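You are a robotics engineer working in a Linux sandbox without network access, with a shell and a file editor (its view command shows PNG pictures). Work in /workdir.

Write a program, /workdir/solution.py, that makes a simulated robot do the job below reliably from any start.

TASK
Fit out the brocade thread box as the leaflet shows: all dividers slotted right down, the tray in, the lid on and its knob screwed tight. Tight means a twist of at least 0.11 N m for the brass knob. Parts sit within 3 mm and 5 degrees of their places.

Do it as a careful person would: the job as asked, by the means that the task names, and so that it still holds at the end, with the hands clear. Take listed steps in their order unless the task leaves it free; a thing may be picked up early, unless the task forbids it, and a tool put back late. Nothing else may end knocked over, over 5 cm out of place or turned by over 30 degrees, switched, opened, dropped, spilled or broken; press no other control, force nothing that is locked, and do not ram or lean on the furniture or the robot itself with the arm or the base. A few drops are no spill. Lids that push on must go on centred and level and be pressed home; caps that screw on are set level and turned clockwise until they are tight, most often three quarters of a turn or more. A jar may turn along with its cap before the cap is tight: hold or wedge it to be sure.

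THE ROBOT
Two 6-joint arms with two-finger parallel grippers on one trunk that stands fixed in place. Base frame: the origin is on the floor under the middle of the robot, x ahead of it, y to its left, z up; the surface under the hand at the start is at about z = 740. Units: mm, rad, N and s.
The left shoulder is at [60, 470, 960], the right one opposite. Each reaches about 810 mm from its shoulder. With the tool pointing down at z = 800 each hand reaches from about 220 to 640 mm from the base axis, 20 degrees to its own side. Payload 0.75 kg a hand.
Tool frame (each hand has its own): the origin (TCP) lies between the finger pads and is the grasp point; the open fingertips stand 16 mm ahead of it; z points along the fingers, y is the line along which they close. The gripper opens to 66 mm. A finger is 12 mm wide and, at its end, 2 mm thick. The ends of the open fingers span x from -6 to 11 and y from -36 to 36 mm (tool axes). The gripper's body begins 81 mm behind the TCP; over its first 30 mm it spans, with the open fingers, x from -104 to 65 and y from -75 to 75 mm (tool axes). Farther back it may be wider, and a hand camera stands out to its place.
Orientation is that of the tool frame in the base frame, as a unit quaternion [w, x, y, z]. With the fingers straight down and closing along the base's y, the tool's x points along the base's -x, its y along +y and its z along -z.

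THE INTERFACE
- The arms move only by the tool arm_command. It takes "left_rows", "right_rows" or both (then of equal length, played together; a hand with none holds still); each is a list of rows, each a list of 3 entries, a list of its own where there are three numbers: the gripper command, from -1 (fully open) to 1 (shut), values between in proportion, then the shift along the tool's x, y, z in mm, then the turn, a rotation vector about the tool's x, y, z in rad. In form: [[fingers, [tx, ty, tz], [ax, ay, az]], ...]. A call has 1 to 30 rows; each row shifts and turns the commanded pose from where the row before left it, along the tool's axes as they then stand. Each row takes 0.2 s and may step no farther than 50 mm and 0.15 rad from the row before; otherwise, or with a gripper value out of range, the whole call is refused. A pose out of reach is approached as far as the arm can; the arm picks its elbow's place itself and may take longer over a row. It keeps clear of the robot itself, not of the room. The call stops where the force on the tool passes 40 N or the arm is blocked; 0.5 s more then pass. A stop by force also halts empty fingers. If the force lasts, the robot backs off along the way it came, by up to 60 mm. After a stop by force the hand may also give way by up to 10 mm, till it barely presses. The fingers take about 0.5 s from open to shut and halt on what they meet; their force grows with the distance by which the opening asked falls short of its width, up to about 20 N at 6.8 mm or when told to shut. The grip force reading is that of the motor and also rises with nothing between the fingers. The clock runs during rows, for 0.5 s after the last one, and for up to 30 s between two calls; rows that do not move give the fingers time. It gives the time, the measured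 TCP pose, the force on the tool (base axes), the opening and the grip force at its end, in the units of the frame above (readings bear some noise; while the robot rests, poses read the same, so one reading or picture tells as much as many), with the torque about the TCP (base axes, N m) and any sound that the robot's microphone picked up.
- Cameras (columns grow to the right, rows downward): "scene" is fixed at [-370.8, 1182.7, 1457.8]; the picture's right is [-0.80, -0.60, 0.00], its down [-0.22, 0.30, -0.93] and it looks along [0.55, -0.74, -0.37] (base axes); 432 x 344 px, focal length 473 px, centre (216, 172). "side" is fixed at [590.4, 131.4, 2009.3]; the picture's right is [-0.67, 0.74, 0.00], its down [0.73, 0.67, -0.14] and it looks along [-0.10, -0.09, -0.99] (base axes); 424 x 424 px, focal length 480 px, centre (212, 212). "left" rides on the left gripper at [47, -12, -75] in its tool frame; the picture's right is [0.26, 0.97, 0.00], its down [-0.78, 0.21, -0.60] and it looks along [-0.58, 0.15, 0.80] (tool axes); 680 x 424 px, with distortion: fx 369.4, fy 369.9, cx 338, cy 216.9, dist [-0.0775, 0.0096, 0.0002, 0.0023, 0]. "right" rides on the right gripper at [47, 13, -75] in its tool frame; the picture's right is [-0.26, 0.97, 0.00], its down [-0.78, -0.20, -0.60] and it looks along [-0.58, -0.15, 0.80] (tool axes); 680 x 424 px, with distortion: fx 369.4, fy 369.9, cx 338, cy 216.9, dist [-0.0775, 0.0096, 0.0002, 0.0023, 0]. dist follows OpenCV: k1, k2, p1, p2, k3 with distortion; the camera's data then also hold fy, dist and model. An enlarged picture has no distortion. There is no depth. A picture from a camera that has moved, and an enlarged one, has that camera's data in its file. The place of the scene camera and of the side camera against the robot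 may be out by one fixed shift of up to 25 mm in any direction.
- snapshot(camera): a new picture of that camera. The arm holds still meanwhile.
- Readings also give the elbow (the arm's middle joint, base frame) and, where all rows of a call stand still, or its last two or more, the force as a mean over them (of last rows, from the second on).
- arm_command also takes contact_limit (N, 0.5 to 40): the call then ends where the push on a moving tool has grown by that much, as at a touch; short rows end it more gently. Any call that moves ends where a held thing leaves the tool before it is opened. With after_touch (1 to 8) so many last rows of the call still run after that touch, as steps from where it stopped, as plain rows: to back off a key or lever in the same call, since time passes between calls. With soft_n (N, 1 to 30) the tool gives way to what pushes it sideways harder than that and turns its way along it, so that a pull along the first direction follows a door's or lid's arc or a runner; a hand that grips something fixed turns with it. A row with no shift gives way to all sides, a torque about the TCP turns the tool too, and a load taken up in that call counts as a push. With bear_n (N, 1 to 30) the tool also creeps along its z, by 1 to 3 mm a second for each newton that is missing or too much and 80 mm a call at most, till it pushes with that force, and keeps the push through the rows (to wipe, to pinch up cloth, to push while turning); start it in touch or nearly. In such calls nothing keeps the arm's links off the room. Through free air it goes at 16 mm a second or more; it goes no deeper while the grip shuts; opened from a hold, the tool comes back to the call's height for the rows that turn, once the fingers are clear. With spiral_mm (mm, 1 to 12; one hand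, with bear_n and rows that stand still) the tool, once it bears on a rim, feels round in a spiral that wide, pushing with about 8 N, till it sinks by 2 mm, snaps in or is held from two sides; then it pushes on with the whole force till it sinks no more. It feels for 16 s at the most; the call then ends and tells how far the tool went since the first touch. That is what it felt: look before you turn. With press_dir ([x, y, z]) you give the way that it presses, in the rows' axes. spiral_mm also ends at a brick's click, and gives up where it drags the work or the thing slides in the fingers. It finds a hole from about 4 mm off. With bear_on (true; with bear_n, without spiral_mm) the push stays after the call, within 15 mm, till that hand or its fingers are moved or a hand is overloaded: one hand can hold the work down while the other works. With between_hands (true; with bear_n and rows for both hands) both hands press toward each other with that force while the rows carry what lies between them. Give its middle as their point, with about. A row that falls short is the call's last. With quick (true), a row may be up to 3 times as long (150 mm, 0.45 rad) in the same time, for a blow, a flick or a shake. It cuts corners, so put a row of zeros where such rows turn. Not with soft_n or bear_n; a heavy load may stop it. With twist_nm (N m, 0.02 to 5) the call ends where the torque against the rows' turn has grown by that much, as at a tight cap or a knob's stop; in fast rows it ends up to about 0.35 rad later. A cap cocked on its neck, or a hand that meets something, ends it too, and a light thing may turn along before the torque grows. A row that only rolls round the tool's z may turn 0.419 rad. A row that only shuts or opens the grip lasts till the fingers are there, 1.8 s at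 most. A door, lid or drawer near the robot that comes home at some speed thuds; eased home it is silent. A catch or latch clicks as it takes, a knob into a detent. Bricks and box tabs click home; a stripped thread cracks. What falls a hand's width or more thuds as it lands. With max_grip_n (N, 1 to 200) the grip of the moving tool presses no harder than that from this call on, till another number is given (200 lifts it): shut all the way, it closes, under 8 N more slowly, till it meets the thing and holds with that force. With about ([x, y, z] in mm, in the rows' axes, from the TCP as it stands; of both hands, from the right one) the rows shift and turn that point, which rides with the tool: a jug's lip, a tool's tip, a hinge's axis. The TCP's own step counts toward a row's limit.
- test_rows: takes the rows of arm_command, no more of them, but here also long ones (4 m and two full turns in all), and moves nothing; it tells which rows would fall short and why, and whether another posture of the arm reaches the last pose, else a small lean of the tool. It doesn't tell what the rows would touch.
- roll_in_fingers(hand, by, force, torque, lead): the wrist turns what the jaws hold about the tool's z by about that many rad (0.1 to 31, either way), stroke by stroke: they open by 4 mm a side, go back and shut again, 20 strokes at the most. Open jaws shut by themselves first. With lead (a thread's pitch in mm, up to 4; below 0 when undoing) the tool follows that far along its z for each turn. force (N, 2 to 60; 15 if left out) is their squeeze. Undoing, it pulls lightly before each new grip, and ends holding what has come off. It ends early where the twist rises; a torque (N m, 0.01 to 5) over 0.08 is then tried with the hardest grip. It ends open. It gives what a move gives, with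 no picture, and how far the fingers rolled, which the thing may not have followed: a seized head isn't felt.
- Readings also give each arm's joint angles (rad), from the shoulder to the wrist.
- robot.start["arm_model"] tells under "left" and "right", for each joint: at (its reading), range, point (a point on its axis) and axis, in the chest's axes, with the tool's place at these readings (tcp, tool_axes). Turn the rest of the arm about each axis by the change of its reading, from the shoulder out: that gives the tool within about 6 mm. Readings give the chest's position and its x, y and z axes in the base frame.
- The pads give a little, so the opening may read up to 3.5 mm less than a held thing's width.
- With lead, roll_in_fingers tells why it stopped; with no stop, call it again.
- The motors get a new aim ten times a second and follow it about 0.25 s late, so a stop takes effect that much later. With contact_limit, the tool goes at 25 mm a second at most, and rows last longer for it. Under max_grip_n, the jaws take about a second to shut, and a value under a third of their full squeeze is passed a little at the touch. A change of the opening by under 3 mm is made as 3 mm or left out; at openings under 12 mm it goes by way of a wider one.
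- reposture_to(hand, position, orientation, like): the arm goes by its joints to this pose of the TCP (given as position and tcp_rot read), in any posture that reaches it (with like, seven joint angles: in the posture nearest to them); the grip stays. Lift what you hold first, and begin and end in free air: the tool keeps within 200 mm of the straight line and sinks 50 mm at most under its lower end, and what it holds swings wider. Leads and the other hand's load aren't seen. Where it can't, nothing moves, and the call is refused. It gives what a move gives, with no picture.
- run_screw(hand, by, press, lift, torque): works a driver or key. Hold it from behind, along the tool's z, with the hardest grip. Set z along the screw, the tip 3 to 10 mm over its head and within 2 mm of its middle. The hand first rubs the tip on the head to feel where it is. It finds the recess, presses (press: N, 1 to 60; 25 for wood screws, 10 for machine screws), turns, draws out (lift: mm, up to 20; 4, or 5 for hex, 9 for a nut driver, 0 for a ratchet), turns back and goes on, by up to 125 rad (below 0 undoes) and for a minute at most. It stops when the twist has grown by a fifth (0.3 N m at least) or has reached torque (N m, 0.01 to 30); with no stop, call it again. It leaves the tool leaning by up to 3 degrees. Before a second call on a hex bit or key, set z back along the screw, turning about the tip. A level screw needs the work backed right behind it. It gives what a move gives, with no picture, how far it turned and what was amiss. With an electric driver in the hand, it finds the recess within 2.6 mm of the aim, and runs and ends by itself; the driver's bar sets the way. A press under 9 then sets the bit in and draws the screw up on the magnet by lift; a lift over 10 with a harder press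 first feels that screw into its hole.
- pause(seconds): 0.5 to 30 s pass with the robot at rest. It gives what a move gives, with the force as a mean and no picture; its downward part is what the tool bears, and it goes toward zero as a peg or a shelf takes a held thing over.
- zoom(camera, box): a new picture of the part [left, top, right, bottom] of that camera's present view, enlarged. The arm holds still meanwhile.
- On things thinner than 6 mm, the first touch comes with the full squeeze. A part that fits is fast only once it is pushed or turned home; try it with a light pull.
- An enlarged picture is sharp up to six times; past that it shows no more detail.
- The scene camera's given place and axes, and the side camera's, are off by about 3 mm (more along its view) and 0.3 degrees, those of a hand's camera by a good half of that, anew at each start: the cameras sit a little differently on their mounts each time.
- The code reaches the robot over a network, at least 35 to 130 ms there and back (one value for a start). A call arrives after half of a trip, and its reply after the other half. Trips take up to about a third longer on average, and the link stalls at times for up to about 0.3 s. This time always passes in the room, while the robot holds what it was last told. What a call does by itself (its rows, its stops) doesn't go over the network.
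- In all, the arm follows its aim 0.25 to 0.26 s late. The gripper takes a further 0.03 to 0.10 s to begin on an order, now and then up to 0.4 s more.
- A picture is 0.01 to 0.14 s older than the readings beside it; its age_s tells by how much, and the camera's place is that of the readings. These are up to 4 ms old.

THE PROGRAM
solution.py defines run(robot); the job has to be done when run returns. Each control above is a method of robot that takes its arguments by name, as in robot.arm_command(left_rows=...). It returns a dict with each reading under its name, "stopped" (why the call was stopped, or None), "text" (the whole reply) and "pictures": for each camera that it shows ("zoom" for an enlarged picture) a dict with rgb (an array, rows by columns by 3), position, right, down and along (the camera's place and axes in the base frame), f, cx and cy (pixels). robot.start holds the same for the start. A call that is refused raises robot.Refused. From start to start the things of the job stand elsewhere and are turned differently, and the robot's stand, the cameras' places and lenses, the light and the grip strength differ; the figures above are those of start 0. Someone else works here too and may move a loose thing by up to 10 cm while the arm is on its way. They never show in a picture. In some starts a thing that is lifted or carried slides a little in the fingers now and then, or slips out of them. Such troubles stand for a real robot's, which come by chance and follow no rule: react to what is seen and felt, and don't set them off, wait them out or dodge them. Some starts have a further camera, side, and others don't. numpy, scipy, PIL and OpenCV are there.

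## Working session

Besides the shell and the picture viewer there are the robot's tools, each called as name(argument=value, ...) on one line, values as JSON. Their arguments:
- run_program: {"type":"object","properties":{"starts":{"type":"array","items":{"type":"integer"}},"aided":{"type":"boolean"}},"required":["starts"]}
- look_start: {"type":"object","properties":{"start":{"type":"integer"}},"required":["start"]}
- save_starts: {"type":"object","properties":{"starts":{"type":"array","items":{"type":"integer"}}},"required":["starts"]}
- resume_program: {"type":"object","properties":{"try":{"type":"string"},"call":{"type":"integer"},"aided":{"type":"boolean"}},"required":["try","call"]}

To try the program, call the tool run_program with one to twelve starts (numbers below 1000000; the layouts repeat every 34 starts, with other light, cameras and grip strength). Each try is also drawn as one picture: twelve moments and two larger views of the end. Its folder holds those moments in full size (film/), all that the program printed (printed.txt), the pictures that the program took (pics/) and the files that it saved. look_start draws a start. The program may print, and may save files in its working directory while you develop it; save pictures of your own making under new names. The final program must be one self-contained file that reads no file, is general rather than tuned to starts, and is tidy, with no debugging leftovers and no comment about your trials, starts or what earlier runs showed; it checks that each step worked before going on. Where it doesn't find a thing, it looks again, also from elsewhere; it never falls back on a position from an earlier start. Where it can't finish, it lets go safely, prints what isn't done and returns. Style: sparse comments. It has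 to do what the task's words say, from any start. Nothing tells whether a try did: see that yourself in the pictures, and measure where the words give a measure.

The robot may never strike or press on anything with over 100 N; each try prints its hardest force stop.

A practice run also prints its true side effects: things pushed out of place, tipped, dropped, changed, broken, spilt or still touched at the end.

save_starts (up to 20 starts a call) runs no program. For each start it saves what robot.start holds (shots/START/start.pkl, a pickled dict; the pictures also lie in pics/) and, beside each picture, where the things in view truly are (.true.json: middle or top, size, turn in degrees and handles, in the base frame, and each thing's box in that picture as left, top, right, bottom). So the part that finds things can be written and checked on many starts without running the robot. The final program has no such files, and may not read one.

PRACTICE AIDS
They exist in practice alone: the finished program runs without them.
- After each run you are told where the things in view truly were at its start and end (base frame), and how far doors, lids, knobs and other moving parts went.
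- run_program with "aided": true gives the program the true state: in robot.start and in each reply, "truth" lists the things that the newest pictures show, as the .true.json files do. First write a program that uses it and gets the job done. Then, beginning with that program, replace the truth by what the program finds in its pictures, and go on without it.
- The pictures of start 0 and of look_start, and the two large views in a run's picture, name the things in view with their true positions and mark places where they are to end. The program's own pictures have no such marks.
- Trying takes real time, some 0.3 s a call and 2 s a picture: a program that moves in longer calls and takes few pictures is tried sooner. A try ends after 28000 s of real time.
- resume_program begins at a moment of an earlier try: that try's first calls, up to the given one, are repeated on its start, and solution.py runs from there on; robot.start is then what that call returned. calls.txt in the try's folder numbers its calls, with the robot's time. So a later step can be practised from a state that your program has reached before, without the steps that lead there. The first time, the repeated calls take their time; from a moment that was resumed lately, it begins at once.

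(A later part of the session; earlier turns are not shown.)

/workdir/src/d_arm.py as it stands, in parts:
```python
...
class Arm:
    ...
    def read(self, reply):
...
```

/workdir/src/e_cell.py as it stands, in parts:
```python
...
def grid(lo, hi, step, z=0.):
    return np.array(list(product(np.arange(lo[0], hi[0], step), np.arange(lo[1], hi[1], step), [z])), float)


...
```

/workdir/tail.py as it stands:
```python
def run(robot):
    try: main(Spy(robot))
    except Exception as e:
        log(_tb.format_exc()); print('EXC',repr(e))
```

```bash
cd /workdir && cat src/f_job.py; ls src; cat mk.sh; cat tools/hook.py; cat tools/tail.py; cat tools/dev.py; cat /tmp/s2.py; cat tools/lay.py
```

```text
# ---------------------------------------------------------------- handling

CARRY = BOARD_TOP + BOX[2] + 80
IN_HAND, STEADY = spread([2., 1., 2.], [1., 3., 1.]), spread([.8, .5, .8], [.5, 1.5, .4])
# For each part: the height of what is pinched, how deep the fingers take it, and its width between them.
HOLDS = {'long': (40., 30., CARD), 'cross': (40., 30., CARD), 'low': (22., 12., CARD), 'tray': (SPINE_TOP, 18., CARD),
         'lid': (LID[2] + STUD, 9., 6.), 'knob': (KNOB[1], 12., KNOB[0])}
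# For each divider: the height in its base at which it enters its slots, and how askew it passes the box's rim.
ENTRIES = {'long': (LEDGE - .5, 14.), 'cross': (FLOOR + 19.5, 17.), 'low': (TRAY_FLOOR + 13.5, 0.)}
SEATS = {'long': [pose((0, y, FLOOR)) for y in LONG_AT], 'cross': [turned((x, 0, FLOOR), np.pi / 2) for x in CROSS_AT],
         'tray': [pose((0, 0, LEDGE))], 'low': [turned((x, 0, TRAY_FLOOR), np.pi / 2) for x in CROSS_AT],
         'lid': [pose((0, 0, BOX[2] - PLUG))], 'knob': [pose((0, 0, LID[2]))]}


def pinch(point, yaw, lean, middle=3.):
    """The tool's pose with the middle of its fingertips at that point; lean is in degrees."""
    return pose(point, pointing(yaw, np.radians(lean))) @ pose((-middle, 0, -TIPS))


def about(point, turn):
    return pose(point, rot(turn)) @ pose(-np.asarray(point, float))


def holds(kind):
    """Ways to pinch a part, in its own frame, and what each costs."""
    top, depth, _ = HOLDS[kind]
    turns = 24 if kind in ('lid', 'knob') else 2
    grasps, costs = [], []
    for yaw, lean in product(np.arange(turns) * 2 * np.pi / turns, [0] if kind == 'knob' else range(0, 37, 3)):
        a = np.radians(lean)
        point = rot([0, 0, yaw]) @ [depth / 2 * np.tan(a), 0, top - depth + 6 * np.sin(a)]
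        grasps.append(pinch(point, yaw, lean, 0. if kind == 'knob' else 3.))
        costs.append((lean - (0 if kind == 'knob' else 9)) ** 2 / 25)
    return np.array(grasps), np.array(costs)


def clashes(T, width, points, margin=4.):
    """Whether a hand at T, open that wide, would meet any of the points."""
    blocks = GRIPPER + [[[-margin, -margin - width / 2, -margin], [margin, margin + width / 2, 0]]]
    P = apply(inv(T), points)[:, None]
    return ((P > blocks[:, 0]) & (P < blocks[:, 1])).all(2).any()


class Hands(Cell):
    """Picking up, lining up and setting down."""

    def watch(self, eye, height=80., lower=0.):
        """Brings the idle hand's camera to where it sees the box and what is held over it."""
        target = self.box.p + height * UP
        for azimuth, elevation in ((52, 42), (62, 42), (42, 42), (72, 45), (62, 34), (52, 52)):
            T = eye.viewpoint(target, -eye.side * np.radians(azimuth), np.radians(elevation - lower), 400)
            if eye.joints(T) is not None:
                eye.travel(T)
                self.watched = False
                return eye.glide(T)
        raise Trouble('there is no place to watch the box from')

    def rise(self, arm, z=CARRY):
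        T = arm.tool(arm.goal)
        if T[2, 3] < z:
            arm.glide(arm.drawn_in(raised(T, z - T[2, 3])), 25, 0, 0)

    def choose(self, part, seats, arms=None):
        """The cheapest (cost, arm, grasp, seat) for taking a part to one of these poses."""
        grasps, costs = holds(part.kind)
        options = []
        for arm, (i, seat) in product(arms or self.arms, enumerate(seats)):
            lift = BOARD_TOP + BOX[2] + 14 - min(seat[2, 3], BOARD_TOP + BOX[2])
            total = costs + arm.strain(part.T @ grasps, 30) + arm.strain(seat @ grasps, lift)
            options += [(cost, arm, grasp, i) for cost, grasp in zip(total, grasps) if np.isfinite(cost)]
        for cost, arm, grasp, i in sorted(options, key=lambda o: o[0]):
            if arm.can(*[arm.drawn_in(raised(T @ grasp, z)) for T in (part.T, seats[i]) for z in (0, 130)]):
                return cost, arm, grasp, i
        raise Trouble(f'the {part.kind} is out of reach')

    def check(self, arm, part, own):
        """Measures a part from where the hand is."""
        arm.pause(.6)
        view = arm.look(part.corners())
        found = self.measure(arm, view, part, own if part.resting else spread(own[0], 2 * own[1]), (.8, .15))
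        if not found.good(.45, 12):
            raise Lost(f'the {part.kind} is not where it was')
        if part.resting:
            top = apply(found.T, HOLDS[part.kind][0] * UP)
            z = self.floor + (LID_REST if part.kind == 'lid' else 0)
            found.T = turned(view.on_plane(view.project(top), z + HOLDS[part.kind][0])[0] * [1, 1, 0] + z * UP, yaw_of(found.T))
        part.put(found.T)

    def take(self, arm, part, grasp):
        _, depth, width = HOLDS[part.kind]
        way = yaw_of(part.T @ grasp) + np.pi
        if part.kind in DIVIDERS:
            way += np.sign(wrap(arm.bearing(part.p) - way)) * np.radians(50)
        elif part.kind != 'tray':
            way = arm.bearing(part.p)
        arm.travel(arm.drawn_in(arm.viewpoint(part.p + 15 * UP, way, np.radians(55), 330 if part.kind in ('tray', 'lid') else 270)))
        self.check(arm, part, (4., 2.))
        arm.travel(arm.drawn_in(raised(part.T @ grasp, depth + 40)))
        self.check(arm, part, (2., .7) if part.kind == 'lid' else (.7, .3))
        T = part.T @ grasp
        arm.grip(width + 14)
        if not (arm.settle(raised(T, depth + 5)) and arm.settle(T, 6, (1.5, 1.5, 1.5, 1, 1, 1), 4)):
            raise Lost(f'something is in the way over the {part.kind}')
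        log('at grasp', showd(offset(T, arm.T)))  #dev
        found = self.measure(arm, arm.look(), part, (1., .5), (1., .3))
        if found.shown > 25 and found.score < .3:
            raise Lost(f'the {part.kind} has moved')
        arm.grip(0)
        log('shut', arm.opening, showd(offset(T, arm.T)), arm.force)  #dev
        if not self.holds(arm, part):
            raise Lost(f'the fingers missed the {part.kind}')
        # The fingers draw the part to the middle between them.
        part.attach(arm)
        part.rel = pose((0, -apply(part.rel, (0, 0, HOLDS[part.kind][0] - depth / 2))[1], 0)) @ part.rel
        part.resting = False
        arm.glide(raised(T, 20), 4, rest=4)
        log('lift', arm.opening, showd(offset(raised(T, 20), arm.T)), arm.force)  #dev
        self.rise(arm)

    def holds(self, arm, part):
        return -2 < arm.opening - HOLDS[part.kind][2] < 2

    def let_go(self, arm, part, base, seat):
        arm.grip(HOLDS[part.kind][2] + 11)
        part.carrier, part.rel = base, seat

    def leave(self, arm):
        arm.glide(arm.drawn_in(raised(arm.tool(arm.goal), 45), 0), 12, 0, 0)
        arm.width = OPEN
        self.rise(arm)

    def sight(self, eye, base, part, own=IN_HAND):
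        view = eye.look(np.vstack([self.box.corners(), (part or base).corners()]))
        found = self.measure(eye, view, self.box, (2.5, 1.5), (.3, .08) if self.watched else (1., .3))
        if found.good(.55, 40):
            self.box.put(found.T)
            self.watched = True
        if base is not self.box:
            found = self.measure(eye, view, base, (.7, .3), (.1, .03))
            if found.good(.5, 60):
                base.put(found.T)
        if part is None:
            return found
        if part.carrier in self.arms:
            own = carried(own, pose((0, 0, -10)) @ part.rel)
        found = self.measure(eye, view, part, own, (.3, .1))
        if found.good(.45, 25):
            part.put(found.T)
        return found

    def bring(self, part, T, pace=5., within=(1., 1., 2., .6, .6, .4), tries=2):
        """Settles the hand so that the part in it is at T."""
        return part.carrier.settle(T @ inv(part.rel), pace, within, tries, T)

    def slot_in(self, arm, card, base, seat):
        """Lines a divider up at the mouths of its slots and lets it slide down them."""
        eye = self.other(arm)
        entry, skew = ENTRIES[card.kind]
        skew *= np.sign(wrap(arm.bearing(base.p) - yaw_of(base.T @ seat @ inv(card.rel)) - np.pi))
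        rim = self.box.p[2] + BOX[2] - base.p[2]

        def at(z, yaw=0.):
            return base.T @ raised(seat, z - seat[2, 3]) @ turned((0, 0, 0), np.radians(yaw))

        def tell(s):  #dev
            log(s, showd(offset(base.T @ seat, card.T)), arm.force, arm.opening)  #dev
        arm.travel(arm.drawn_in(at(rim + 50, skew) @ inv(card.rel)))
        self.bring(card, at(rim + 12, skew), 10, (2, 2, 3, 1, 1, 1))
        self.sight(eye, base, card)
        tell('hover')  #dev
        if skew:
            self.bring(card, at(rim + 4, skew), tries=1)
            self.bring(card, at(LEDGE + 6, skew))
            tell('ledge')  #dev
            self.bring(card, at(LEDGE + 6), 8, tries=1)
            self.sight(eye, base, card, STEADY)
            tell('square seen')  #dev
        self.bring(card, at(entry + 4), within=(1, .8, 2, 1, 1, .4))
        self.bring(card, at(entry), within=(1, .7, 1.8, 1, 1, .4), tries=6)
        tell('in')  #dev
        held, (top, depth, _) = card.rel, HOLDS[card.kind]
        over = at(min(entry, seat[2, 3] + depth + 5) if card.kind == 'long' else seat[2, 3] + depth + 5)
        self.let_go(arm, card, base, seat)
        for _ in range(4):
            if card.kind != 'long' or _:
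                arm.settle(over @ inv(held), 5, (2, .7, 1.8, 1, 1, .4), 4, over)
            arm.grip(0)
            log('feel', arm.opening, showd(offset(over, arm.T @ held)))  #dev
            if arm.opening < 1:
                break
            arm.glide(raised(over, -4) @ inv(held), 2, rest=4)
            arm.grip(CARD + 11)
        self.leave(arm)
        self.sight(eye, base, card, spread([1, 1, 4], [1, 1, 2]))
        tell('left')  #dev

    def lower_in(self, arm, part, seat, dip):
        """Sets the tray or the lid into the box: one corner first, then level along each of the two walls there."""
        eye, box = self.other(arm), self.box
        half = TRAY[:2] / 2
        signs = np.sign(apply(inv(box.T), arm.shoulder)[:2])
        corner = seat[:3, :3].T @ np.r_[signs * half, 0]
        tilt = np.array([-signs[1] / half[1], signs[0] / half[0], 0]) * (dip + 6) / 2

        def at(z, gaps, shares):
            place = np.r_[signs * (BOX[:2] / 2 - WALL - gaps), z]
            return box.T @ pose(place, rot(tilt * np.r_[shares, 0]) @ seat[:3, :3]) @ pose(-corner)

        def tell(s):  #dev
            log(s, showd(offset(box.T @ seat, part.T)), arm.force, arm.opening)  #dev
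        # The dark lid shows its edges only well clear of the dark box.
        high = arm.drawn_in(at(BOX[2] + (100 if part.kind == 'lid' else 40), 1, (0, 0)) @ inv(part.rel))
        arm.travel(high)
        arm.settle(high, tries=1)
        self.sight(eye, box, part)
        tell('hover')  #dev
        self.bring(part, at(BOX[2] + 6, 5, (1, 1)), 8)
        self.sight(eye, box, part if part.kind == 'tray' else None, STEADY)
        tell('tilted')  #dev
        low = BOX[2] - dip
        self.bring(part, at(low, 5, (1, 1)), 4, (1.2, 1.2, 1.5, .6, .6, .3), 5)
        tell('dipped')  #dev
        for gaps, shares in (((5, -1), (1, 1)), ((5, -3), (0, 1)), ((-1, -2.5), (0, 1)), ((-3, -2.5), (0, 0))):
            self.bring(part, at(low, np.array(gaps), shares), 1.5, (1.5, 1.5, 2, 1, 1, 1))
            tell(f'stage {gaps} {shares}')  #dev
        if part.kind == 'tray':
            self.sight(eye, box, part)
            tell('level seen')  #dev
            self.bring(part, box.T @ raised(seat, 4), 4, tries=1)
            tell('down')  #dev
        self.let_go(arm, part, box, seat)
        self.leave(arm)
        if part.kind == 'lid':
            self.park(arm)
            for eye in self.arms:
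                self.watch(eye, 50, 18)
                self.sight(eye, box, part, spread([1, 1, 3], [1.5, 1.5, .5]))
                tell('left')  #dev
                log('corners', apply(part.rel, part.shape.corners[1::2])[:, 2] - BOX[2] - 4)  #dev
                part.rel = seat
            return
        self.sight(eye, box, part, spread([1, 1, 4], [1, 1, 1]))
        tell('left')  #dev

    def put_lid(self, arm, lid, seat):
        """Rests the lid on the rim with one corner dipped in, and rubs it toward that corner and back till it drops."""
        eye, box = self.other(arm), self.box
        signs = np.sign(apply(inv(box.T), arm.shoulder)[:2])
        inward = np.r_[signs, 0]
        tilt = rot(np.r_[-signs[1] / TRAY[1], signs[0] / TRAY[0], 0] * 9)

        def tell(s):  #dev
            eye.look(np.vstack([box.corners(), lid.corners()]))  #dev
            log(s, showd(offset(box.T @ seat, lid.T)), arm.force, arm.opening, [(t['centre'], t['foot_top_z'], t['yaw'], t['tilt']) for k, _, t in true_things() if k in ('box', 'lid')])  #dev
        # The dark lid shows its edges only well clear of the dark box.
        high = arm.drawn_in(box.T @ raised(seat, 105) @ inv(lid.rel))
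        arm.travel(high)
        arm.settle(high, tries=1)
        self.sight(eye, box, lid)
        self.bring(lid, box.T @ pose(-4 * inward + (BOX[2] + 14) * UP, tilt @ seat[:3, :3]), 8, (1.2, 1.2, 2, .8, .8, .4), 4)
        tell('tilted')  #dev
        arm.rub(3.)
        tell('down')  #dev
        for step in (11, -13, 6):
            arm.rub(3., box.T[:3, :3] @ inward * step, 12)
            tell('rub')  #dev
        self.let_go(arm, lid, box, seat)
        self.leave(arm)
        self.park(arm)
        for eye in self.arms:
            self.watch(eye, 50, 18)
            self.sight(eye, box, lid, spread([1, 1, 3], [1.5, 1.5, .5]))
            log('corners', apply(lid.rel, lid.shape.corners[1::2])[:, 2] - BOX[2] - 4)  #dev
            lid.rel = seat

    def screw_on(self, arm, knob, seat):
        eye, lid = self.other(arm), self.lid

        def tell(s):  #dev
            log(s, showd(offset(lid.T @ seat, knob.T)), arm.force, arm.opening, [(t['centre'], t['foot_top_z'], t['yaw'], t['tilt']) for k, _, t in true_things() if k in ('knob', 'lid')])  #dev
        arm.travel(arm.drawn_in(lid.T @ raised(seat, 50) @ inv(knob.rel)))
        self.bring(knob, lid.T @ raised(seat, STUD + 20), 8)
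        for th in (lid, knob):  #dev
            eye.look(th.corners())  #dev
        tell('hover')  #dev
        self.bring(knob, lid.T @ raised(seat, STUD + 4), within=(.6, .6, 2, .6, .6, 2), tries=6)
        eye.look(knob.corners())  #dev
        tell('over')  #dev
        checkpoint(self, 'over')  #dev

    def wall_hold(self, to):
        """The best arm and hold on a wall for sliding the box to that pose, with its cost."""
        way = unit(offset(self.box.T, to)[:3])
        options = []
        for yaw in np.arange(4) * np.pi / 2:
            along, out = rot([0, 0, yaw]).T[:2]
            for side, shift, lean in product((1, -1), (0, -20, -40), (10, 22, 34)):
                point = side * out * (BOX - WALL) / 2 + shift * along + (BOX[2] - 18) * UP
                grasp = pinch(point, yaw, lean)
                for arm in self.arms:
                    if max(arm.stretch(raised(T @ grasp, 30)) for T in (self.box.T, to)) < REACH - 4:
                        options.append((abs(np.cross(point, way)[2]) + lean / 2, arm, grasp))
        return min(options, key=lambda o: o[0], default=None)

    def slide_box(self, to):
        box = self.box
        _, arm, grasp = self.wall_hold(to)
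        T = box.T @ grasp
        arm.travel(arm.drawn_in(raised(T, 90)), arm.drawn_in(raised(T, 45)))
        arm.grip(22)
        arm.settle(raised(T, 26))
        arm.glide(T, 8, rest=4)
        arm.grip(0)
        log('wall', arm.opening, show(arm.T))
        box.attach(arm)
        arm.glide(raised(to @ grasp, -2), 10)
        box.attach(None)
        box.put(level(box.T))
        log('slid', show(box.T), arm.force)
        arm.grip(22)
        self.leave(arm)
        self.park(arm)


class Job(Hands):
    def fit_part(self, part, base, seat):
        turns = 12 if part.kind == 'knob' else 2
        seats = [seat @ turned((0, 0, 0), 2 * np.pi * i / turns) for i in range(turns)]
        cost, arm, grasp, i = self.choose(part, [base.T @ s for s in seats])
        log('=====', part.kind, arm.name, 'cost %.1f' % cost, 'lean %.0f' % (180 - tilt_of(grasp)))  #dev
        self.watch(self.other(arm))
        try:
            self.take(arm, part, grasp)
        except Lost as e:
            log(e)
            arm.grip(HOLDS[part.kind][2] + 14)
            self.leave(arm)
            self.find_again(part)
            return self.fit_part(part, base, seat)
        if part.kind in DIVIDERS:
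            self.slot_in(arm, part, base, seats[i])
        elif part.kind == 'knob':
            self.screw_on(arm, part, seats[i])
        elif part.kind == 'lid':
            self.put_lid(arm, part, seats[i])
        else:
            self.lower_in(arm, part, seats[i], 9.)
a_geom.py
b_shapes.py
c_vision.py
d_arm.py
e_cell.py
f_job.py
#!/bin/sh
# usage: mk.sh [expfile] [statefile]
cd /workdir; cat src/[a-g]_*.py tools/hook.py ${1:-exp.py} tail.py > solution.py
[ -n "$2" ] && echo "STATE='$(cat $2)'" >> solution.py
python3 -m py_compile solution.py


# ======== development hooks (never in the final program)
import pickle as _pk, time as _time, traceback as _tb
np.set_printoptions(precision=2, suppress=True, linewidth=200)
_LOG = open('log.txt', 'w'); _N = [0]; _TRUTH = {}; _T = [0.]
_KIND = {'low divider': 'low', 'cross divider': 'cross', 'long divider': 'long', 'lift-out tray': 'tray',
         'brocade thread box': 'box', 'brocade lid': 'lid', 'brass knob': 'knob'}
def log(*a):
    print('%6.1f c%d' % (_T[0], _TRUTH.get('calls', 0)), *a, file=_LOG, flush=True)
class Spy:
    def __init__(s, robot):
        s._r = robot; s.start = robot.start; s.Refused = robot.Refused; _TRUTH['now'] = robot.start.get('truth')
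    def __getattr__(s, n):
        f = getattr(s._r, n)
        def call(**k):
            r = f(**k); _TRUTH['calls'] = _TRUTH.get('calls', 0) + 1; _TRUTH['reply'] = r
            _T[0] = r.get('t', _T[0])
            if r.get('truth'): _TRUTH['now'] = r['truth']
            if r.get('pictures'): _TRUTH['pic'] = next(iter(r['pictures'].values()))
            if r.get('stopped'): log('STOPPED', n, r['stopped'])
            extra = [l for l in r['text'].split('\n') if not l.startswith(('t:', 'left', 'right', 'chest', 'arm_command stops so far', 'stops so far', 'stopped in')) and l.strip()]
            if extra and n not in ('snapshot', 'zoom'): log('TEXT', n, ' | '.join(extra)[:400])
            return r
        return call
def true_things():
    return [(_KIND[t['name']], turned([*t['centre'][:2], t['foot_top_z'][0]], np.radians(t['yaw'])), t) for t in _TRUTH['now'] or () if t['name'] in _KIND]
def show(T): return '%s yaw %.1f tilt %.1f' % (np.round(T[:3, 3], 1), np.degrees(yaw_of(T)), tilt_of(T))
def showd(d): return '%s %s' % (np.round(d[:3], 1), np.round(np.degrees(d[3:]), 1))
_view = Arm.view
def _v(self, reply):
    v = _view(self, reply); _N[0] += 1; v.n = _N[0]; v.canvas = v.rgb[:, :, ::-1].astype(np.uint8).copy()
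    pic = dict(_TRUTH['pic']); pic['rgb'] = cv2.imencode('.png', np.asarray(pic['rgb']))[1]
    _pk.dump(dict(pic=pic, T=v.T, q=v.q, hand=self.name, opening=self.opening, truth=reply.get('truth')), open('v%03d.pkl' % v.n, 'wb'))
    cv2.imwrite('v%03d.jpg' % v.n, v.canvas)
    return v
Arm.view = _v
_fit = fit
def fit(views, shape, T0, cov, others=(), tries=2):
    f = _fit(views, shape, T0, cov, others, tries); v = views[0]
    if hasattr(v, 'n'):
        kind = ([k for k in SHAPES if SHAPES[k] is shape] + ['?'])[0]
        tt = [(np.linalg.norm(T[:3, 3] - f.T[:3, 3]), t) for k, T, t in true_things() if k == kind]
        t = min(tt, key=lambda x: x[0])[1] if tt else None
        log('  fit v%03d %s %.2f/%d/%d' % (v.n, kind, f.score, f.count, f.shown), show(f.T), 'step', showd(offset(T0, f.T)),
            'true %s %s %s %s' % (t['centre'][:2], t['foot_top_z'][0], t['yaw'], t['tilt']) if t else '')
        for p in Edges(v, shape, f.T, others).uv:
            cv2.circle(v.canvas, tuple(np.rint(p * 16).astype(int)), 12, (0, 255, 255) if f.score > .5 else (0, 0, 255), -1, cv2.LINE_AA, 4)
        cv2.imwrite('v%03d.jpg' % v.n, v.canvas)
    return f
_cal = calibrate
def calibrate(arms, sightings, box):
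    B, m = _cal(arms, sightings, box)
    if len(sightings) > 9:
        log('calib', show(B), m.round(1))
        for a in arms: log('  ', a.name, np.degrees(a.errors[:10]), a.errors[10:13], np.degrees(a.errors[13:]))
    return B, m
_rows = Arm.rows; _JL = []
def _r(self, rows, **o):
    r = _rows(self, rows, **o)
    _JL.append((self.name, self.solve(self.aim, self.q), self.q, self.chain(self.q)[1], r[self.name + '_force'], r[self.name + '_ft_torque'], r['stopped'], len(rows)))
    _pk.dump(_JL, open('joints.pkl', 'wb'))
    return r
Arm.rows = _r

def checkpoint(c, name=''):
    import base64, zlib
    idx = lambda o: None if o is None else ('arm', c.arms.index(o)) if o in c.arms else ('thing', c.things.index(o))
    arms = [{k: v for k, v in a.__dict__.items() if k not in ('robot', 'lens')} for a in c.arms]
    lens = [{k: v for k, v in a.lens.__dict__.items() if k in ('h', 'w', 'f', 'c', 'dist', 'T')} for a in c.arms]
    things = [({k: v for k, v in t.__dict__.items() if k not in ('shape', 'carrier')}, idx(t.carrier)) for t in c.things]
    rest = {k: (('ref', idx(v)) if isinstance(v, (Thing, Arm)) else v) for k, v in c.__dict__.items() if k not in ('robot', 'arms', 'things')}
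    n = _TRUTH.get('calls', 0)
    open('state%04d.b64' % n, 'w').write(base64.b64encode(zlib.compress(_pk.dumps((arms, lens, things, rest, n, _N[0])))).decode())
    log('CHECKPOINT', n, name)
def restore(robot, text):
    import base64, zlib
    arms, lens, things, rest, n, v = _pk.loads(zlib.decompress(base64.b64decode(text)))
    _TRUTH['calls'] = n; _N[0] = v
    c = Job.__new__(Job); c.robot = robot; c.arms = []
    for d, l in zip(arms, lens):
        a = Arm.__new__(Arm); a.__dict__.update(d); a.robot = robot; a.lens = View.__new__(View); a.lens.__dict__.update(l); c.arms.append(a)
    c.things = [Thing(d['kind'], d['rel']) for d, _ in things]
    get = lambda i: None if i is None else (c.arms if i[0] == 'arm' else c.things)[i[1]]
    for t, (d, i) in zip(c.things, things): t.__dict__.update(d); t.carrier = get(i)
    for k, v in rest.items(): setattr(c, k, get(v[1]) if isinstance(v, tuple) and v[:1] == ('ref',) else v)
    return c
import sys,glob,pickle,os,time,json
sys.path.append("/workdir")
for f in sorted(glob.glob('/workdir/src/[a-f]_*.py')): exec(compile(open(f).read(),f,'exec'))
np.set_printoptions(precision=2,suppress=True,linewidth=200)
def draw(view,items,sc=1):
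    im=cv2.resize(view.rgb[:,:,::-1].astype(np.uint8),None,fx=sc,fy=sc,interpolation=cv2.INTER_CUBIC)
    for it in items:
        e=Edges(view,it[0],it[1],it[3] if len(it)>3 else ())
        for p in e.uv: cv2.circle(im,tuple(np.rint(((p+.5)*sc-.5)*16).astype(int)),14,it[2],-1,cv2.LINE_AA,4)
    return im
def sheet(ims,cols,out='/tmp/m.png',sc=1):
    ims=[cv2.resize(i,None,fx=sc,fy=sc,interpolation=cv2.INTER_AREA) if sc!=1 else i for i in ims]
    h=max(i.shape[0] for i in ims); w=max(i.shape[1] for i in ims)
    ims=[np.pad(i,((0,h-i.shape[0]),(0,w-i.shape[1]),(0,0))) for i in ims]
    while len(ims)%cols: ims.append(np.zeros_like(ims[0]))
    cv2.imwrite(out,np.vstack([np.hstack(ims[r:r+cols]) for r in range(0,len(ims),cols)]))
def grid(r,step):
    a=np.arange(-r,r+.1,step); return np.array([(x,y,0) for x in a for y in a])
def camcov(view,T,mm,deg):
    # covariance of T (own axes) from a camera that is off by mm and deg
    M=inv(T)@view.T; p=M[:3,3]; A=np.eye(6); A[:3,3:]=np.cross(p,np.eye(3)).T
    return A@spread(mm,deg)@A.T
def residuals(view,shape,T,others=(),gate=2.5):
    e=Edges(view,shape,T,others); strength,slope=e.profiles(7); top,frac=peaks(slope); where=np.arange(-7,8)+frac
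    merit=top*strength*np.exp(-.5*(where/gate)**2); k=merit.argmax(1); r=np.arange(len(k))
    return e,where[r,k],merit[r,k]
def geomfit(items,make,params,iters=4):
    # items: [view,T,others]; make(dict)->shape with same point count
    names=list(params); n=len(names)
    for it in range(iters):
        S=make(params); dP=[]
        for k in names:
            q=dict(params); q[k]+=1e-3; dP.append((make(q).points-S.points)*1e3)
        H=np.eye(n)*.05; b=np.zeros(n); keep=[]; rs=[]
        for v,T,o in items:
            e,m,w=residuals(v,S,T,o,2.5 if it<2 else 1.3)
            idx=[np.abs(S.points-p).sum(1).argmin() for p in e.points]
            G=np.stack([(e.J[:,:3]*d[idx]).sum(1) for d in dP],1); w=w*e.weights
            A=(e.J.T*w)@e.J+np.linalg.inv(spread(5,2)); C=(e.J.T*w)@G; Ai=np.linalg.inv(A); g=e.J.T@(w*m)
            H+=(G.T*w)@G-C.T@Ai@C; b+=G.T@(w*m)-C.T@Ai@g; keep.append((Ai,C,g)); rs.append(np.sqrt((w*m*m).sum()/w.sum()))
        x=np.linalg.solve(H,b)
        for i,(Ai,C,g) in enumerate(keep): items[i][1]=nudge(items[i][1],Ai@(g-C@x))
        for k,d in zip(names,x): params[k]+=d
        print({k:round(float(v),2) for k,v in params.items()},'rms',np.mean(rs).round(2))
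    print('sd',np.sqrt(np.diag(np.linalg.inv(H))))
def loadv(f):
    d=pickle.load(open(f,'rb')); p=dict(d['pic']); p['rgb']=cv2.imdecode(p['rgb'],1); v=View(p); v.read_T=v.T; v.T=d['T']; v.q=d['q']; v.hand=d['hand']; v.truth=d['truth']; v.hide_fingers(d['hand'],d['opening']); return v
KIND={'low divider':'low','cross divider':'cross','long divider':'long','lift-out tray':'tray','brocade thread box':'box','brocade lid':'lid','brass knob':'knob'}
def Tof(t): return turned([*t['centre'][:2],t['foot_top_z'][0]],np.radians(t['yaw']))
exec(open('/workdir/tools/dev.py').read())
def log(*a): print(*a)
for d in sorted(glob.glob('/workdir/runs/032*')):
    v=loadv(d+'/v006.pkl'); v.other=pose((0,0,3000))
    c=Cell.__new__(Cell); c.things=[]; c.rack=None; c.floor=746.; c.calibrated=False; c.lid=None
    T=c.spot(v,Thing('long'))
    t0=time.time()
    cards=c.cards_beside(v,T)
    print(d[-2:],'%.1f'%(time.time()-t0),[(s,round(w,2),k) for s,(w,k,_) in sorted(cards.items())])
import json,glob,numpy as np
def layout(k):
    th={}
    for f in sorted(glob.glob(f'/workdir/shots/{k}/pics/*.true.json')):
        for t in json.load(open(f))['things']: th[(t['name'],tuple(t['centre']))]=t
    return list(th.values())
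if __name__=='__main__':
    for k in range(34):
        L=layout(k); o=str(k)
        for t in L:
            if 'divider' in t['name'] or 'board' in t['name']: continue
            o+=f" | {t['name'].split()[-1]} {t['centre'][0]:.0f},{t['centre'][1]:.0f},{t['foot_top_z'][0]:.0f} {t['yaw']:.0f}"
        print(o)cat: tools/tail.py: No such file or directory
```

```bash
cd /workdir && cat tail.py; python3 - <<'E'
import re
s=open('tools/dev.py').read()
s=s.replace('''def grid(r,step):
    a=np.arange(-r,r+.1,step); return np.array([(x,y,0) for x in a for y in a])
''','')
open('tools/dev.py','w').write(s)
E
time python3 /tmp/s2.py; python3 tools/lay.py
```

```text
def run(robot):
    try: main(Spy(robot))
    except Exception as e:
        log(_tb.format_exc()); print('EXC',repr(e))
34 2.3 [(0, 0.98, 'long'), (1, np.float64(0.88), 'cross'), (2, 0.93, 'low'), (3, np.float64(0.8), 'long'), (4, np.float64(0.74), 'cross'), (5, 0.94, 'low'), (6, np.float64(0.71), 'cross'), (7, 1.02, 'low')]
36 2.3 [(0, 0.91, 'long'), (1, np.float64(0.79), 'cross'), (2, 0.83, 'low'), (3, 0.84, 'long'), (4, np.float64(0.74), 'cross'), (5, 0.82, 'low'), (7, 0.88, 'low')]
41 2.0 [(0, 0.92, 'long'), (1, np.float64(0.76), 'cross'), (2, 0.93, 'low'), (3, np.float64(0.72), 'long'), (4, np.float64(0.75), 'cross'), (5, 0.97, 'low')]
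47 2.1 [(0, 1.0, 'long'), (1, 0.93, 'cross'), (2, 0.91, 'low'), (3, 0.92, 'long'), (4, np.float64(0.83), 'cross'), (5, 0.93, 'low'), (6, np.float64(0.71), 'cross'), (7, 0.99, 'low')]
51 1.9 [(0, 1.02, 'long'), (1, np.float64(0.9), 'cross'), (2, 0.97, 'low'), (3, np.float64(0.93), 'long'), (4, np.float64(0.85), 'cross'), (5, 0.97, 'low'), (6, np.float64(0.8), 'cross'), (7, 1.06, 'low')]
53 1.9 [(0, 0.94, 'long'), (1, np.float64(0.83), 'cross'), (2, 0.92, 'low'), (3, np.float64(0.77), 'long'), (4, np.float64(0.74), 'cross'), (5, 0.95, 'low'), (6, np.float64(0.72), 'cross')]
63 1.8 [(0, 0.95, 'long'), (1, np.float64(0.83), 'cross'), (2, 0.93, 'low'), (3, np.float64(0.81), 'long'), (4, np.float64(0.7), 'cross'), (5, 0.95, 'low'), (6, np.float64(0.69), 'cross')]
0 | tray 394,-393,746 -68 | lid 595,-320,758 -92 | knob 336,-106,746 -170 | box 525,-60,746 -90
1 | tray 465,-220,746 -87 | lid 645,-220,758 -92 | knob 414,-85,746 132 | box 575,40,746 -90
2 | tray 519,-245,746 -102 | lid 695,-170,758 -92 | knob 416,-33,746 21 | box 625,90,746 -90
3 | tray 422,-227,746 80 | lid 595,-270,758 -92 | knob 341,-65,746 -89 | box 525,-10,746 -90
4 | tray 415,-270,746 -87 | lid 595,-270,758 -92 | knob 335,-95,746 -24 | box 525,-10,746 -90
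5 | tray 515,-220,746 -87 | lid 695,-220,758 -92 | knob 466,-52,746 -17
6 | tray 457,-317,746 81 | lid 645,-220,758 -92 | knob 380,1,746 113 | box 575,40,746 -90
7 | tray 352,-357,746 72 | lid 545,-270,758 -92 | knob 275,-155,746 -25 | box 475,-10,746 -90
8 | tray 465,-320,746 -87 | lid 645,-320,758 -92 | knob 371,-111,746 158 | box 575,-60,746 -90
9 | tray 352,-239,746 -106 | lid 545,-220,758 -92 | knob 322,-47,746 -151 | box 475,40,746 -90 | leaflet 774,58,740 -92
10 | tray 336,-271,746 -102 | lid 545,-270,758 -92 | knob 314,-63,746 37 | box 475,-10,746 -90
11 | tray 407,-208,746 77 | lid 595,-220,758 -92 | knob 334,-16,746 -25 | box 525,40,746 -90
12 | tray 389,-263,746 112 | lid 595,-220,758 -92 | knob 349,-36,746 112 | box 525,40,746 -90
13 | tray 505,-284,746 -113 | lid 695,-220,758 -92 | knob 425,10,746 -135 | box 625,40,746 -90
14 | tray 492,-235,746 88 | lid 695,-220,758 -92 | knob 459,-69,746 -18 | box 625,40,746 -90
15 | tray 495,-316,746 90 | lid 695,-220,758 -92 | knob 453,-65,746 70 | box 625,40,746 -90
16 | tray 448,-307,746 66 | lid 645,-270,758 -92 | knob 402,-36,746 -104 | box 575,-10,746 -90
17 | tray 451,-165,746 -176 | lid 645,-170,758 -92 | knob 393,8,746 88 | box 575,90,746 -90
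18 | tray 401,-206,746 76 | lid 595,-220,758 -92 | knob 358,-42,746 -19 | box 525,40,746 -90
19 | tray 402,-247,746 -10 | lid 595,-220,758 -92 | knob 363,-25,746 -70 | box 525,40,746 -90
20 | tray 465,-170,746 -87 | lid 645,-170,758 -92 | knob 414,-1,746 -144 | box 575,90,746 -90
21 | tray 465,-320,746 -87 | lid 645,-320,758 -92 | knob 392,-135,746 150 | box 575,-60,746 -90
22 | tray 446,-261,746 99 | lid 645,-220,758 -92 | knob 408,-35,746 -90 | box 575,40,746 -90
23 | tray 333,-301,746 -87 | lid 545,-270,758 -92 | knob 310,-74,746 2 | box 475,-10,746 -90
24 | tray 415,-270,746 -87 | lid 595,-270,758 -92 | knob 355,-93,746 47 | box 525,-10,746 -90
25 | tray 515,-220,746 -87 | lid 695,-220,758 -92 | knob 453,25,746 -99
26 | tray 465,-220,746 -87 | lid 645,-220,758 -92 | knob 378,-80,746 72 | box 575,40,746 -90
27 | tray 365,-270,746 -87 | lid 545,-270,758 -92 | knob 297,-133,746 142 | box 475,-10,746 -90
28 | tray 365,-170,746 -87 | lid 545,-170,758 -92 | knob 286,6,746 -95 | box 475,90,746 -90
29 | tray 415,-370,746 -87 | lid 595,-370,758 -92 | knob 371,-228,746 -2 | box 525,-110,746 -90
30 | tray 398,-361,746 103 | lid 595,-270,758 -92 | knob 334,-128,746 92 | box 525,-10,746 -90
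31 | tray 415,-270,746 -87 | lid 595,-270,758 -92 | knob 362,-100,746 83 | box 525,-10,746 -90
32 | tray 487,-277,746 77 | lid 695,-220,758 -92 | knob 452,-20,746 140 | box 625,40,746 -90
33 | tray 349,-290,746 -69 | lid 545,-270,758 -92 | knob 301,-143,746 19 | box 475,-10,746 -90
real	0m39.246s
user	0m56.977s
sys	0m0.112s
```

```bash
cd /workdir && ls; for f in exp4.py exp5.py begin.py exp.py; do echo "--- $f"; cat $f; done; cat tools/lg.sh; ls runs | tail -30
```

```text
__pycache__
begin.py
exp.py
exp2.py
exp3.py
exp4.py
exp5.py
exp6.py
lib0.py
mk.sh
pics
runs
shots
solution.py
src
src_v1
src_v2
src_v3
start0
tail.py
tools
--- exp4.py
def run(robot):
    robot=Spy(robot); c=restore(robot,STATE); L,R=c.arms; lid=c.lid; knob=c.of_kind('knob')[0]; arm=L
    def tell(s,look=True):
        if look: R.look(np.vstack([knob.corners(),lid.corners()]))
        log(s, np.round(apply(inv(lid.T),apply(arm.T,TIPS*UP))-10*UP,1),'q5 %.3f/%.3f'%(arm.q[5],arm.goal[5]), arm.force, arm.opening, 'tw',arm.twist, [(t['centre'], t['yaw'], t['tilt']) for k, _, t in true_things() if k in ('knob', 'lid')] if look else '')
    arm.roll(arm.goal[5]-2.8); arm.grip(0); tell('shut'); log([t for k,_,t in true_things() if k=='knob'])
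    for i in range(40):
        arm.roll(.05 if i<20 else .1); tell('step',i%4==3)
        if abs(arm.twist)>.5: break
    arm.grip(36); tell('open')
--- exp5.py
def run(robot):
    c=restore(Spy(robot),STATE); L,R=c.arms; box=c.box; c.floor=745.3
    lid=c.lid=c.of_kind('lid')[0]
    c.fit_part(lid,box,SEATS['lid'][0])
    checkpoint(c,'knob')
    c.fit_part(c.of_kind('knob')[0],lid,SEATS['knob'][0])
--- begin.py
def begin(robot):
    c=Job(robot); L,R=c.arms
    seen={}
    def note():
        for k,T,t in true_things(): seen[(k,round(T[0,3]),round(T[1,3]))]=T
    note()
    c.park(L)
    for arm,aims in ((R,((560,10),(430,-130),(540,-290))),(L,((520,-10),(520,270)))):
        views=[]
        for x,y in aims:
            p=np.array([x,y,746.]); arm.travel(arm.viewpoint(p,arm.bearing(p),np.radians(60),520)); arm.pause(.6); views.append(arm.look()); note()
        arm.find_mount(views)
        c.park(arm)
    c.things=[Thing(k[0],T) for k,T in seen.items() if k[0] in SHAPES]
    c.box=box=c.of_kind('box')[0]; T0=box.T
    c.calibrate(box)
    for t in c.things:
        if t is not box: t.put(level(box.T@inv(T0)@t.T))
    return c
--- exp.py
def _again(self,part):
    for a in self.arms: self.rise(a); self.park(a)
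    arm=self.right if part.p[1]<100 else self.left
    arm.travel(arm.viewpoint(part.p,arm.bearing(part.p),np.radians(60),480)); arm.pause(.6); arm.look()
    T=[T for k,T,t in true_things() if k==part.kind][0]; part.put(pose((-1,-4,0))@T)
Job.find_again=_again
def run(robot):
    c=restore(Spy(robot),STATE); L,R=c.arms; box=c.box; c.floor=745.3
    tray=c.of_kind('tray')[0]; c.lid=lid=c.of_kind('lid')[0]
    for kind in ('tray','low','lid','knob'):
        if c.of_kind(kind)[0].carrier: continue
        checkpoint(c,kind)
        parts=sorted(c.of_kind(kind),key=lambda t:t.p[0])
        base={'low':tray,'knob':lid}.get(kind,box)
        seats=sorted(SEATS[kind],key=lambda s:-np.linalg.norm((base.T@s)[:3,3]-R.shoulder))
        for part,seat in zip(parts,seats): c.fit_part(part,base,seat)
#!/bin/sh
# usage: lg.sh run [pattern-start] [pattern-end]
sed -n "/${2:-=====}/,/${3:-ZZZZ}/p" /workdir/runs/$1*/log.txt | grep -v 'TEXT arm_command stopped' | sed 's/  */ /g; s/\[ /[/g; s/^ [0-9.]* //; s/ yaw / /; s/ tilt / t/; s/\] 7\([0-9]*\)\.0 /] 7\1 /; s/\.0,/,/; s/\.0\]/]/' | cut -c1-170
010_start4
011_start5
012_start29
012_start5
013_start5
014_start5
015_start5
016_start28
017_start28
018_start28
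019_start2
019_start28
020_start28
021_start28
022_start28
023_start28
024_start28
025_start28
026_start28
027_start28
028_start28
029_start28
030_start28
032_start34
032_start36
032_start41
032_start47
032_start51
032_start53
032_start63
```

```bash
cd /workdir && cat exp6.py | head -40; for r in 027 028 029 030; do echo "== $r"; ls runs/${r}_start28 | head -20 | tr '\n' ' '; done; echo; grep -v TEXT runs/026_start28/log.txt | tail -32 | cut -c1-200; cat runs/028_start28/solution.py 2>/dev/null | tail -25 | cut -c1-220
```

```text
def main(robot):
    c=Job(robot); L,R=c.arms
    c.park(L)
    for arm,aims in ((R,((560,0),(420,-130),(520,-300))),(L,((560,0),(420,130),(540,300)))):
        for aim in aims: c.survey(arm,aim)
        c.park(arm)
== 027
calls.txt film film.png joints.pkl log.txt pics printed.txt solution.py state0441.b64 state0465.b64 v069.jpg v069.pkl v070.jpg v070.pkl v071.jpg v071.pkl v072.jpg v072.pkl v073.jpg v073.pkl == 028
calls.txt film film.png log.txt pics printed.txt solution.py v086.jpg v086.pkl == 029
calls.txt film film.png joints.pkl log.txt pics printed.txt solution.py state0512.b64 v086.jpg v086.pkl v087.jpg v087.pkl v088.jpg v088.pkl v089.jpg v089.pkl v090.jpg v090.pkl v091.jpg == 030
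calls.txt film film.png joints.pkl log.txt pics printed.txt solution.py v100.jpg v100.pkl v101.jpg v101.pkl v102.jpg v102.pkl v103.jpg v103.pkl v104.jpg v104.pkl v105.jpg v105.pkl 
 848.0 c421   fit v072 lid 0.82/75/98 [438.6  23.  925.6] yaw -90.8 tilt 1.2 step [-0.   0.3  0.3] [0.5 0.9 0.2] true [439.0, 28.0] 924.0 -90.0 1
 848.0 c421 hover [  4.1   5.2 109.1] [ 1.1  0.1 -0.5] [ 0.   1.1 -1. ] 4.9
 852.7 c422    settle 0 [ 2.4 -0.3 -3. ] [ 0.2 -0.4 -0.1] [ 2.5  3.9 -1.7]
 855.4 c423    settle 1 [ 1.6 -0.1 -0.7] [-0.1 -0.2 -0.1] [ 2.5  3.4 -1.1]
 855.4 c424    TRUE True [([437.0, 34.0, 850.0], [828.0, 873.0], -89.0, 6), ([435.0, 32.0, 785.0], [746.0, 824.0], -89.0, 0)] mine [436.9  29.4 839.6] yaw -90.2 tilt 6.4
 855.4 c425   fit v074 box 0.86/190/193 [433.4  27.7 744.6] yaw -90.4 tilt 0.2 step [-0.2 -0.2  0.1] [ 0.   0.1 -0.1] true [435.0, 32.0] 746.0 -89.0 0
 855.4 c425 tilted [-1.9  3.7 23.1] [ 5.2  3.4 -0. ] [ 2.5  3.4 -1.1] 4.9
 858.6 c426    settle 0 [-0.5 -1.5 -0.5] [-0.2 -0.1  0.3] [ 0.  -0.1 -2. ]
 861.2 c427    settle 1 [0.1 0.5 0.6] [-0.2  0.1 -0.2] [-2.5 -4.  -1.7]
 861.2 c428    TRUE True [([437.0, 35.0, 840.0], [821.0, 859.0], -90.0, 4), ([435.0, 32.0, 785.0], [746.0, 824.0], -89.0, 0)] mine [437.1  31.  829.2] yaw -90.3 tilt 6.6
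 861.2 c428 dipped [-3.5  3.8 12.6] [ 5.2  3.7 -0.1] [-2.5 -4.  -1.7] 4.9
 864.4 c429    settle 0 [-0.2  1.1 -0.1] [ 0.  -0.  -0.2] [-0.7 -1.  -1.7]
 864.4 c430    TRUE True [([431.0, 35.0, 839.0], [822.0, 857.0], -89.0, 4), ([434.0, 32.0, 785.0], [746.0, 824.0], -89.0, 0)] mine [431.9  31.3 828.6] yaw -90.4 tilt 6.7
 864.4 c430 stage (5, -1) (1, 1) [-3.8 -1.4 12. ] [ 5.4  3.6 -0.2] [-0.7 -1.  -1.7] 4.9
 869.5 c431    settle 0 [-1.3 -1.1  1.2] [0.1 0.3 0.1] [-0.9 -1.5 -1.8]
 869.5 c432    TRUE True [([429.0, 37.0, 835.0], [819.0, 850.0], -88.0, 3), ([434.0, 32.0, 785.0], [746.0, 824.0], -89.0, 0)] mine [428.2  32.6 823.8] yaw -90.3 tilt 4.2
 869.5 c432 stage (5, -3) (0, 1) [-5.1 -5.1  7.3] [0.1 4.  0. ] [-0.9 -1.5 -1.8] 4.9
 873.0 c433    settle 0 [-0.6 -0.4  1.2] [ 0.   0.1 -0. ] [ 0.2 -0.5 -2.5]
 873.0 c434    TRUE True [([430.0, 30.0, 835.0], [820.0, 850.0], -88.0, 3), ([434.0, 31.0, 785.0], [746.0, 824.0], -89.0, 0)] mine [429.4  25.9 823.8] yaw -90.4 tilt 3.9
 873.0 c434 stage (-1, -2.5) (0, 1) [ 1.7 -3.9  7.2] [ 0.   3.8 -0. ] [ 0.2 -0.5 -2.5] 4.9
 877.2 c435    settle 0 [-1.4  1.2  4.1] [ 0.   0.4 -0.2] [-1.3 -0.8 -1.4]
 879.8 c436    settle 1 [-2.   1.3  3.5] [ 0.4  0.8 -0.3] [ 2.8  2.2 -0.2]
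 879.8 c437    TRUE True [([431.0, 30.0, 831.0], [818.0, 845.0], -88.0, 3), ([434.0, 31.0, 785.0], [746.0, 824.0], -89.0, 0)] mine [431.   25.5 820.1] yaw -90.6 tilt 1.0
 879.8 c437 stage (-3, -2.5) (0, 0) [ 2.  -2.2  3.5] [ 0.4  0.8 -0.3] [ 2.8  2.2 -0.2] 4.9
 893.7 c444   fit v080 box 0.95/60/61 [432.9  27.4 743.4] yaw -90.4 tilt 0.2 step [ 0.3 -0.4 -1.1] [-0.2  0.  -0. ] true [434.0, 31.0] 746.0 -89.0 0
 893.7 c444   fit v080 lid 0.56/54/123 [432.1  26.2 817.9] yaw -90.8 tilt 3.1 step [ 0.9 -0.9  2.5] [-3.  -0.5 -0.4] true [430.0, 31.0] 818.0 -88.0 3
 893.7 c444 left [ 0.9 -0.9  2.5] [-3.  -0.5 -0.4] [2.6 0.2 1.6] 65.4
 893.7 c444 corners [ 5.28 -2.25  7.23 -0.3 ]
 901.5 c447   fit v081 box 0.89/66/67 [433.3  25.1 744.5] yaw -90.1 tilt 0.1 step [2.3 0.3 1.1] [ 0.1 -0.1  0.3] true [434.0, 31.0] 746.0 -89.0 0
 901.5 c447   fit v081 lid 0.56/72/126 [432.7  25.8 819.1] yaw -89.3 tilt 3.2 step [-0.9 -0.6  2.6] [-3.2 -0.   0.8] true [430.0, 31.0] 818.0 -88.0 3
 901.5 c447 left [-0.9 -0.6  2.6] [-3.2 -0.   0.8] [ 1.6  0.9 -1.2] 65.4
 901.5 c447 corners [ 6.63 -1.48  6.62 -1.49]
    for t in c.things:
        if t is not box: t.put(level(box.T@inv(T0)@t.T))
    return c
def run(robot):
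    robot=Spy(robot); c=restore(robot,STATE); L,R=c.arms; lid=c.lid; knob=c.of_kind('knob')[0]; arm=knob.carrier; seat=SEATS['knob'][0]
    def tell(s,look=True):
        if look: R.look(np.vstack([knob.corners(),lid.corners()]))
        log(s, np.round(apply(inv(lid.T),apply(arm.T,TIPS*UP))-10*UP,1),'q5 %.3f/%.3f'%(arm.q[5],arm.goal[5]), arm.force, arm.opening, 'tw',arm.twist, [(t['centre'], t['yaw'], t['tilt']) for k, _, t in true_things() if k
    tell('start')
    arm.roll(arm.q[5]-2.8); tell('back')
    c.bring(knob,level(lid.T@raised(seat,STUD+4))@turned((0,0,0),yaw_of(knob.T)-yaw_of(lid.T)),within=(.7,.7,2,.6,.6,2),tries=5); tell('over')
    arm.rub(4.); tell('bear')
    arm.roll(5.6,.25,bear_n=4.); tell('first')
    centre=apply(knob.T,(0,0,0))
    arm.grip(36); tell('open'); knob.attach(None)
    arm.roll(arm.q[5]-2.8)
    T=level(pose((0,0,0))); T=pose(np.r_[centre[:2],lid.p[2]+10+7+TIPS],pointing(yaw_of(arm.T)+np.pi))
    arm.settle(T,5,(.7,.7,1.5,.5,.5,2),5); tell('settled')
    for i in range(12):
        arm.grip(0); tell('shut',False)
        st=arm.roll(5.6,.3,twist_nm=.06); tell('stroke %s'%st)
        if st: break
        arm.grip(36); arm.roll(arm.goal[5]-2.8)
    arm.grip(36); tell('open'); arm.roll(arm.goal[5]-1.); checkpoint(c,'snug')
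STATE='eJzFWXs81Fn/H8adUJFum+7oIroqdL4RE/OQpNJFLjPDuMwMM+Na2qktUZMGX1uoTYW0KxXZ6OIMRiFbKpc2cq1coxIpyfOd+dr2t88i/fb3en7njzlzzvmcc97vz+V8zpnhycSGTiNIiq4TqhuK6vJlmK4MGsqX8aG5c7GK40mloWQpvkwIjc1C+ZOY/gzfYH1nCotN02f4+3A9Xdls1
```

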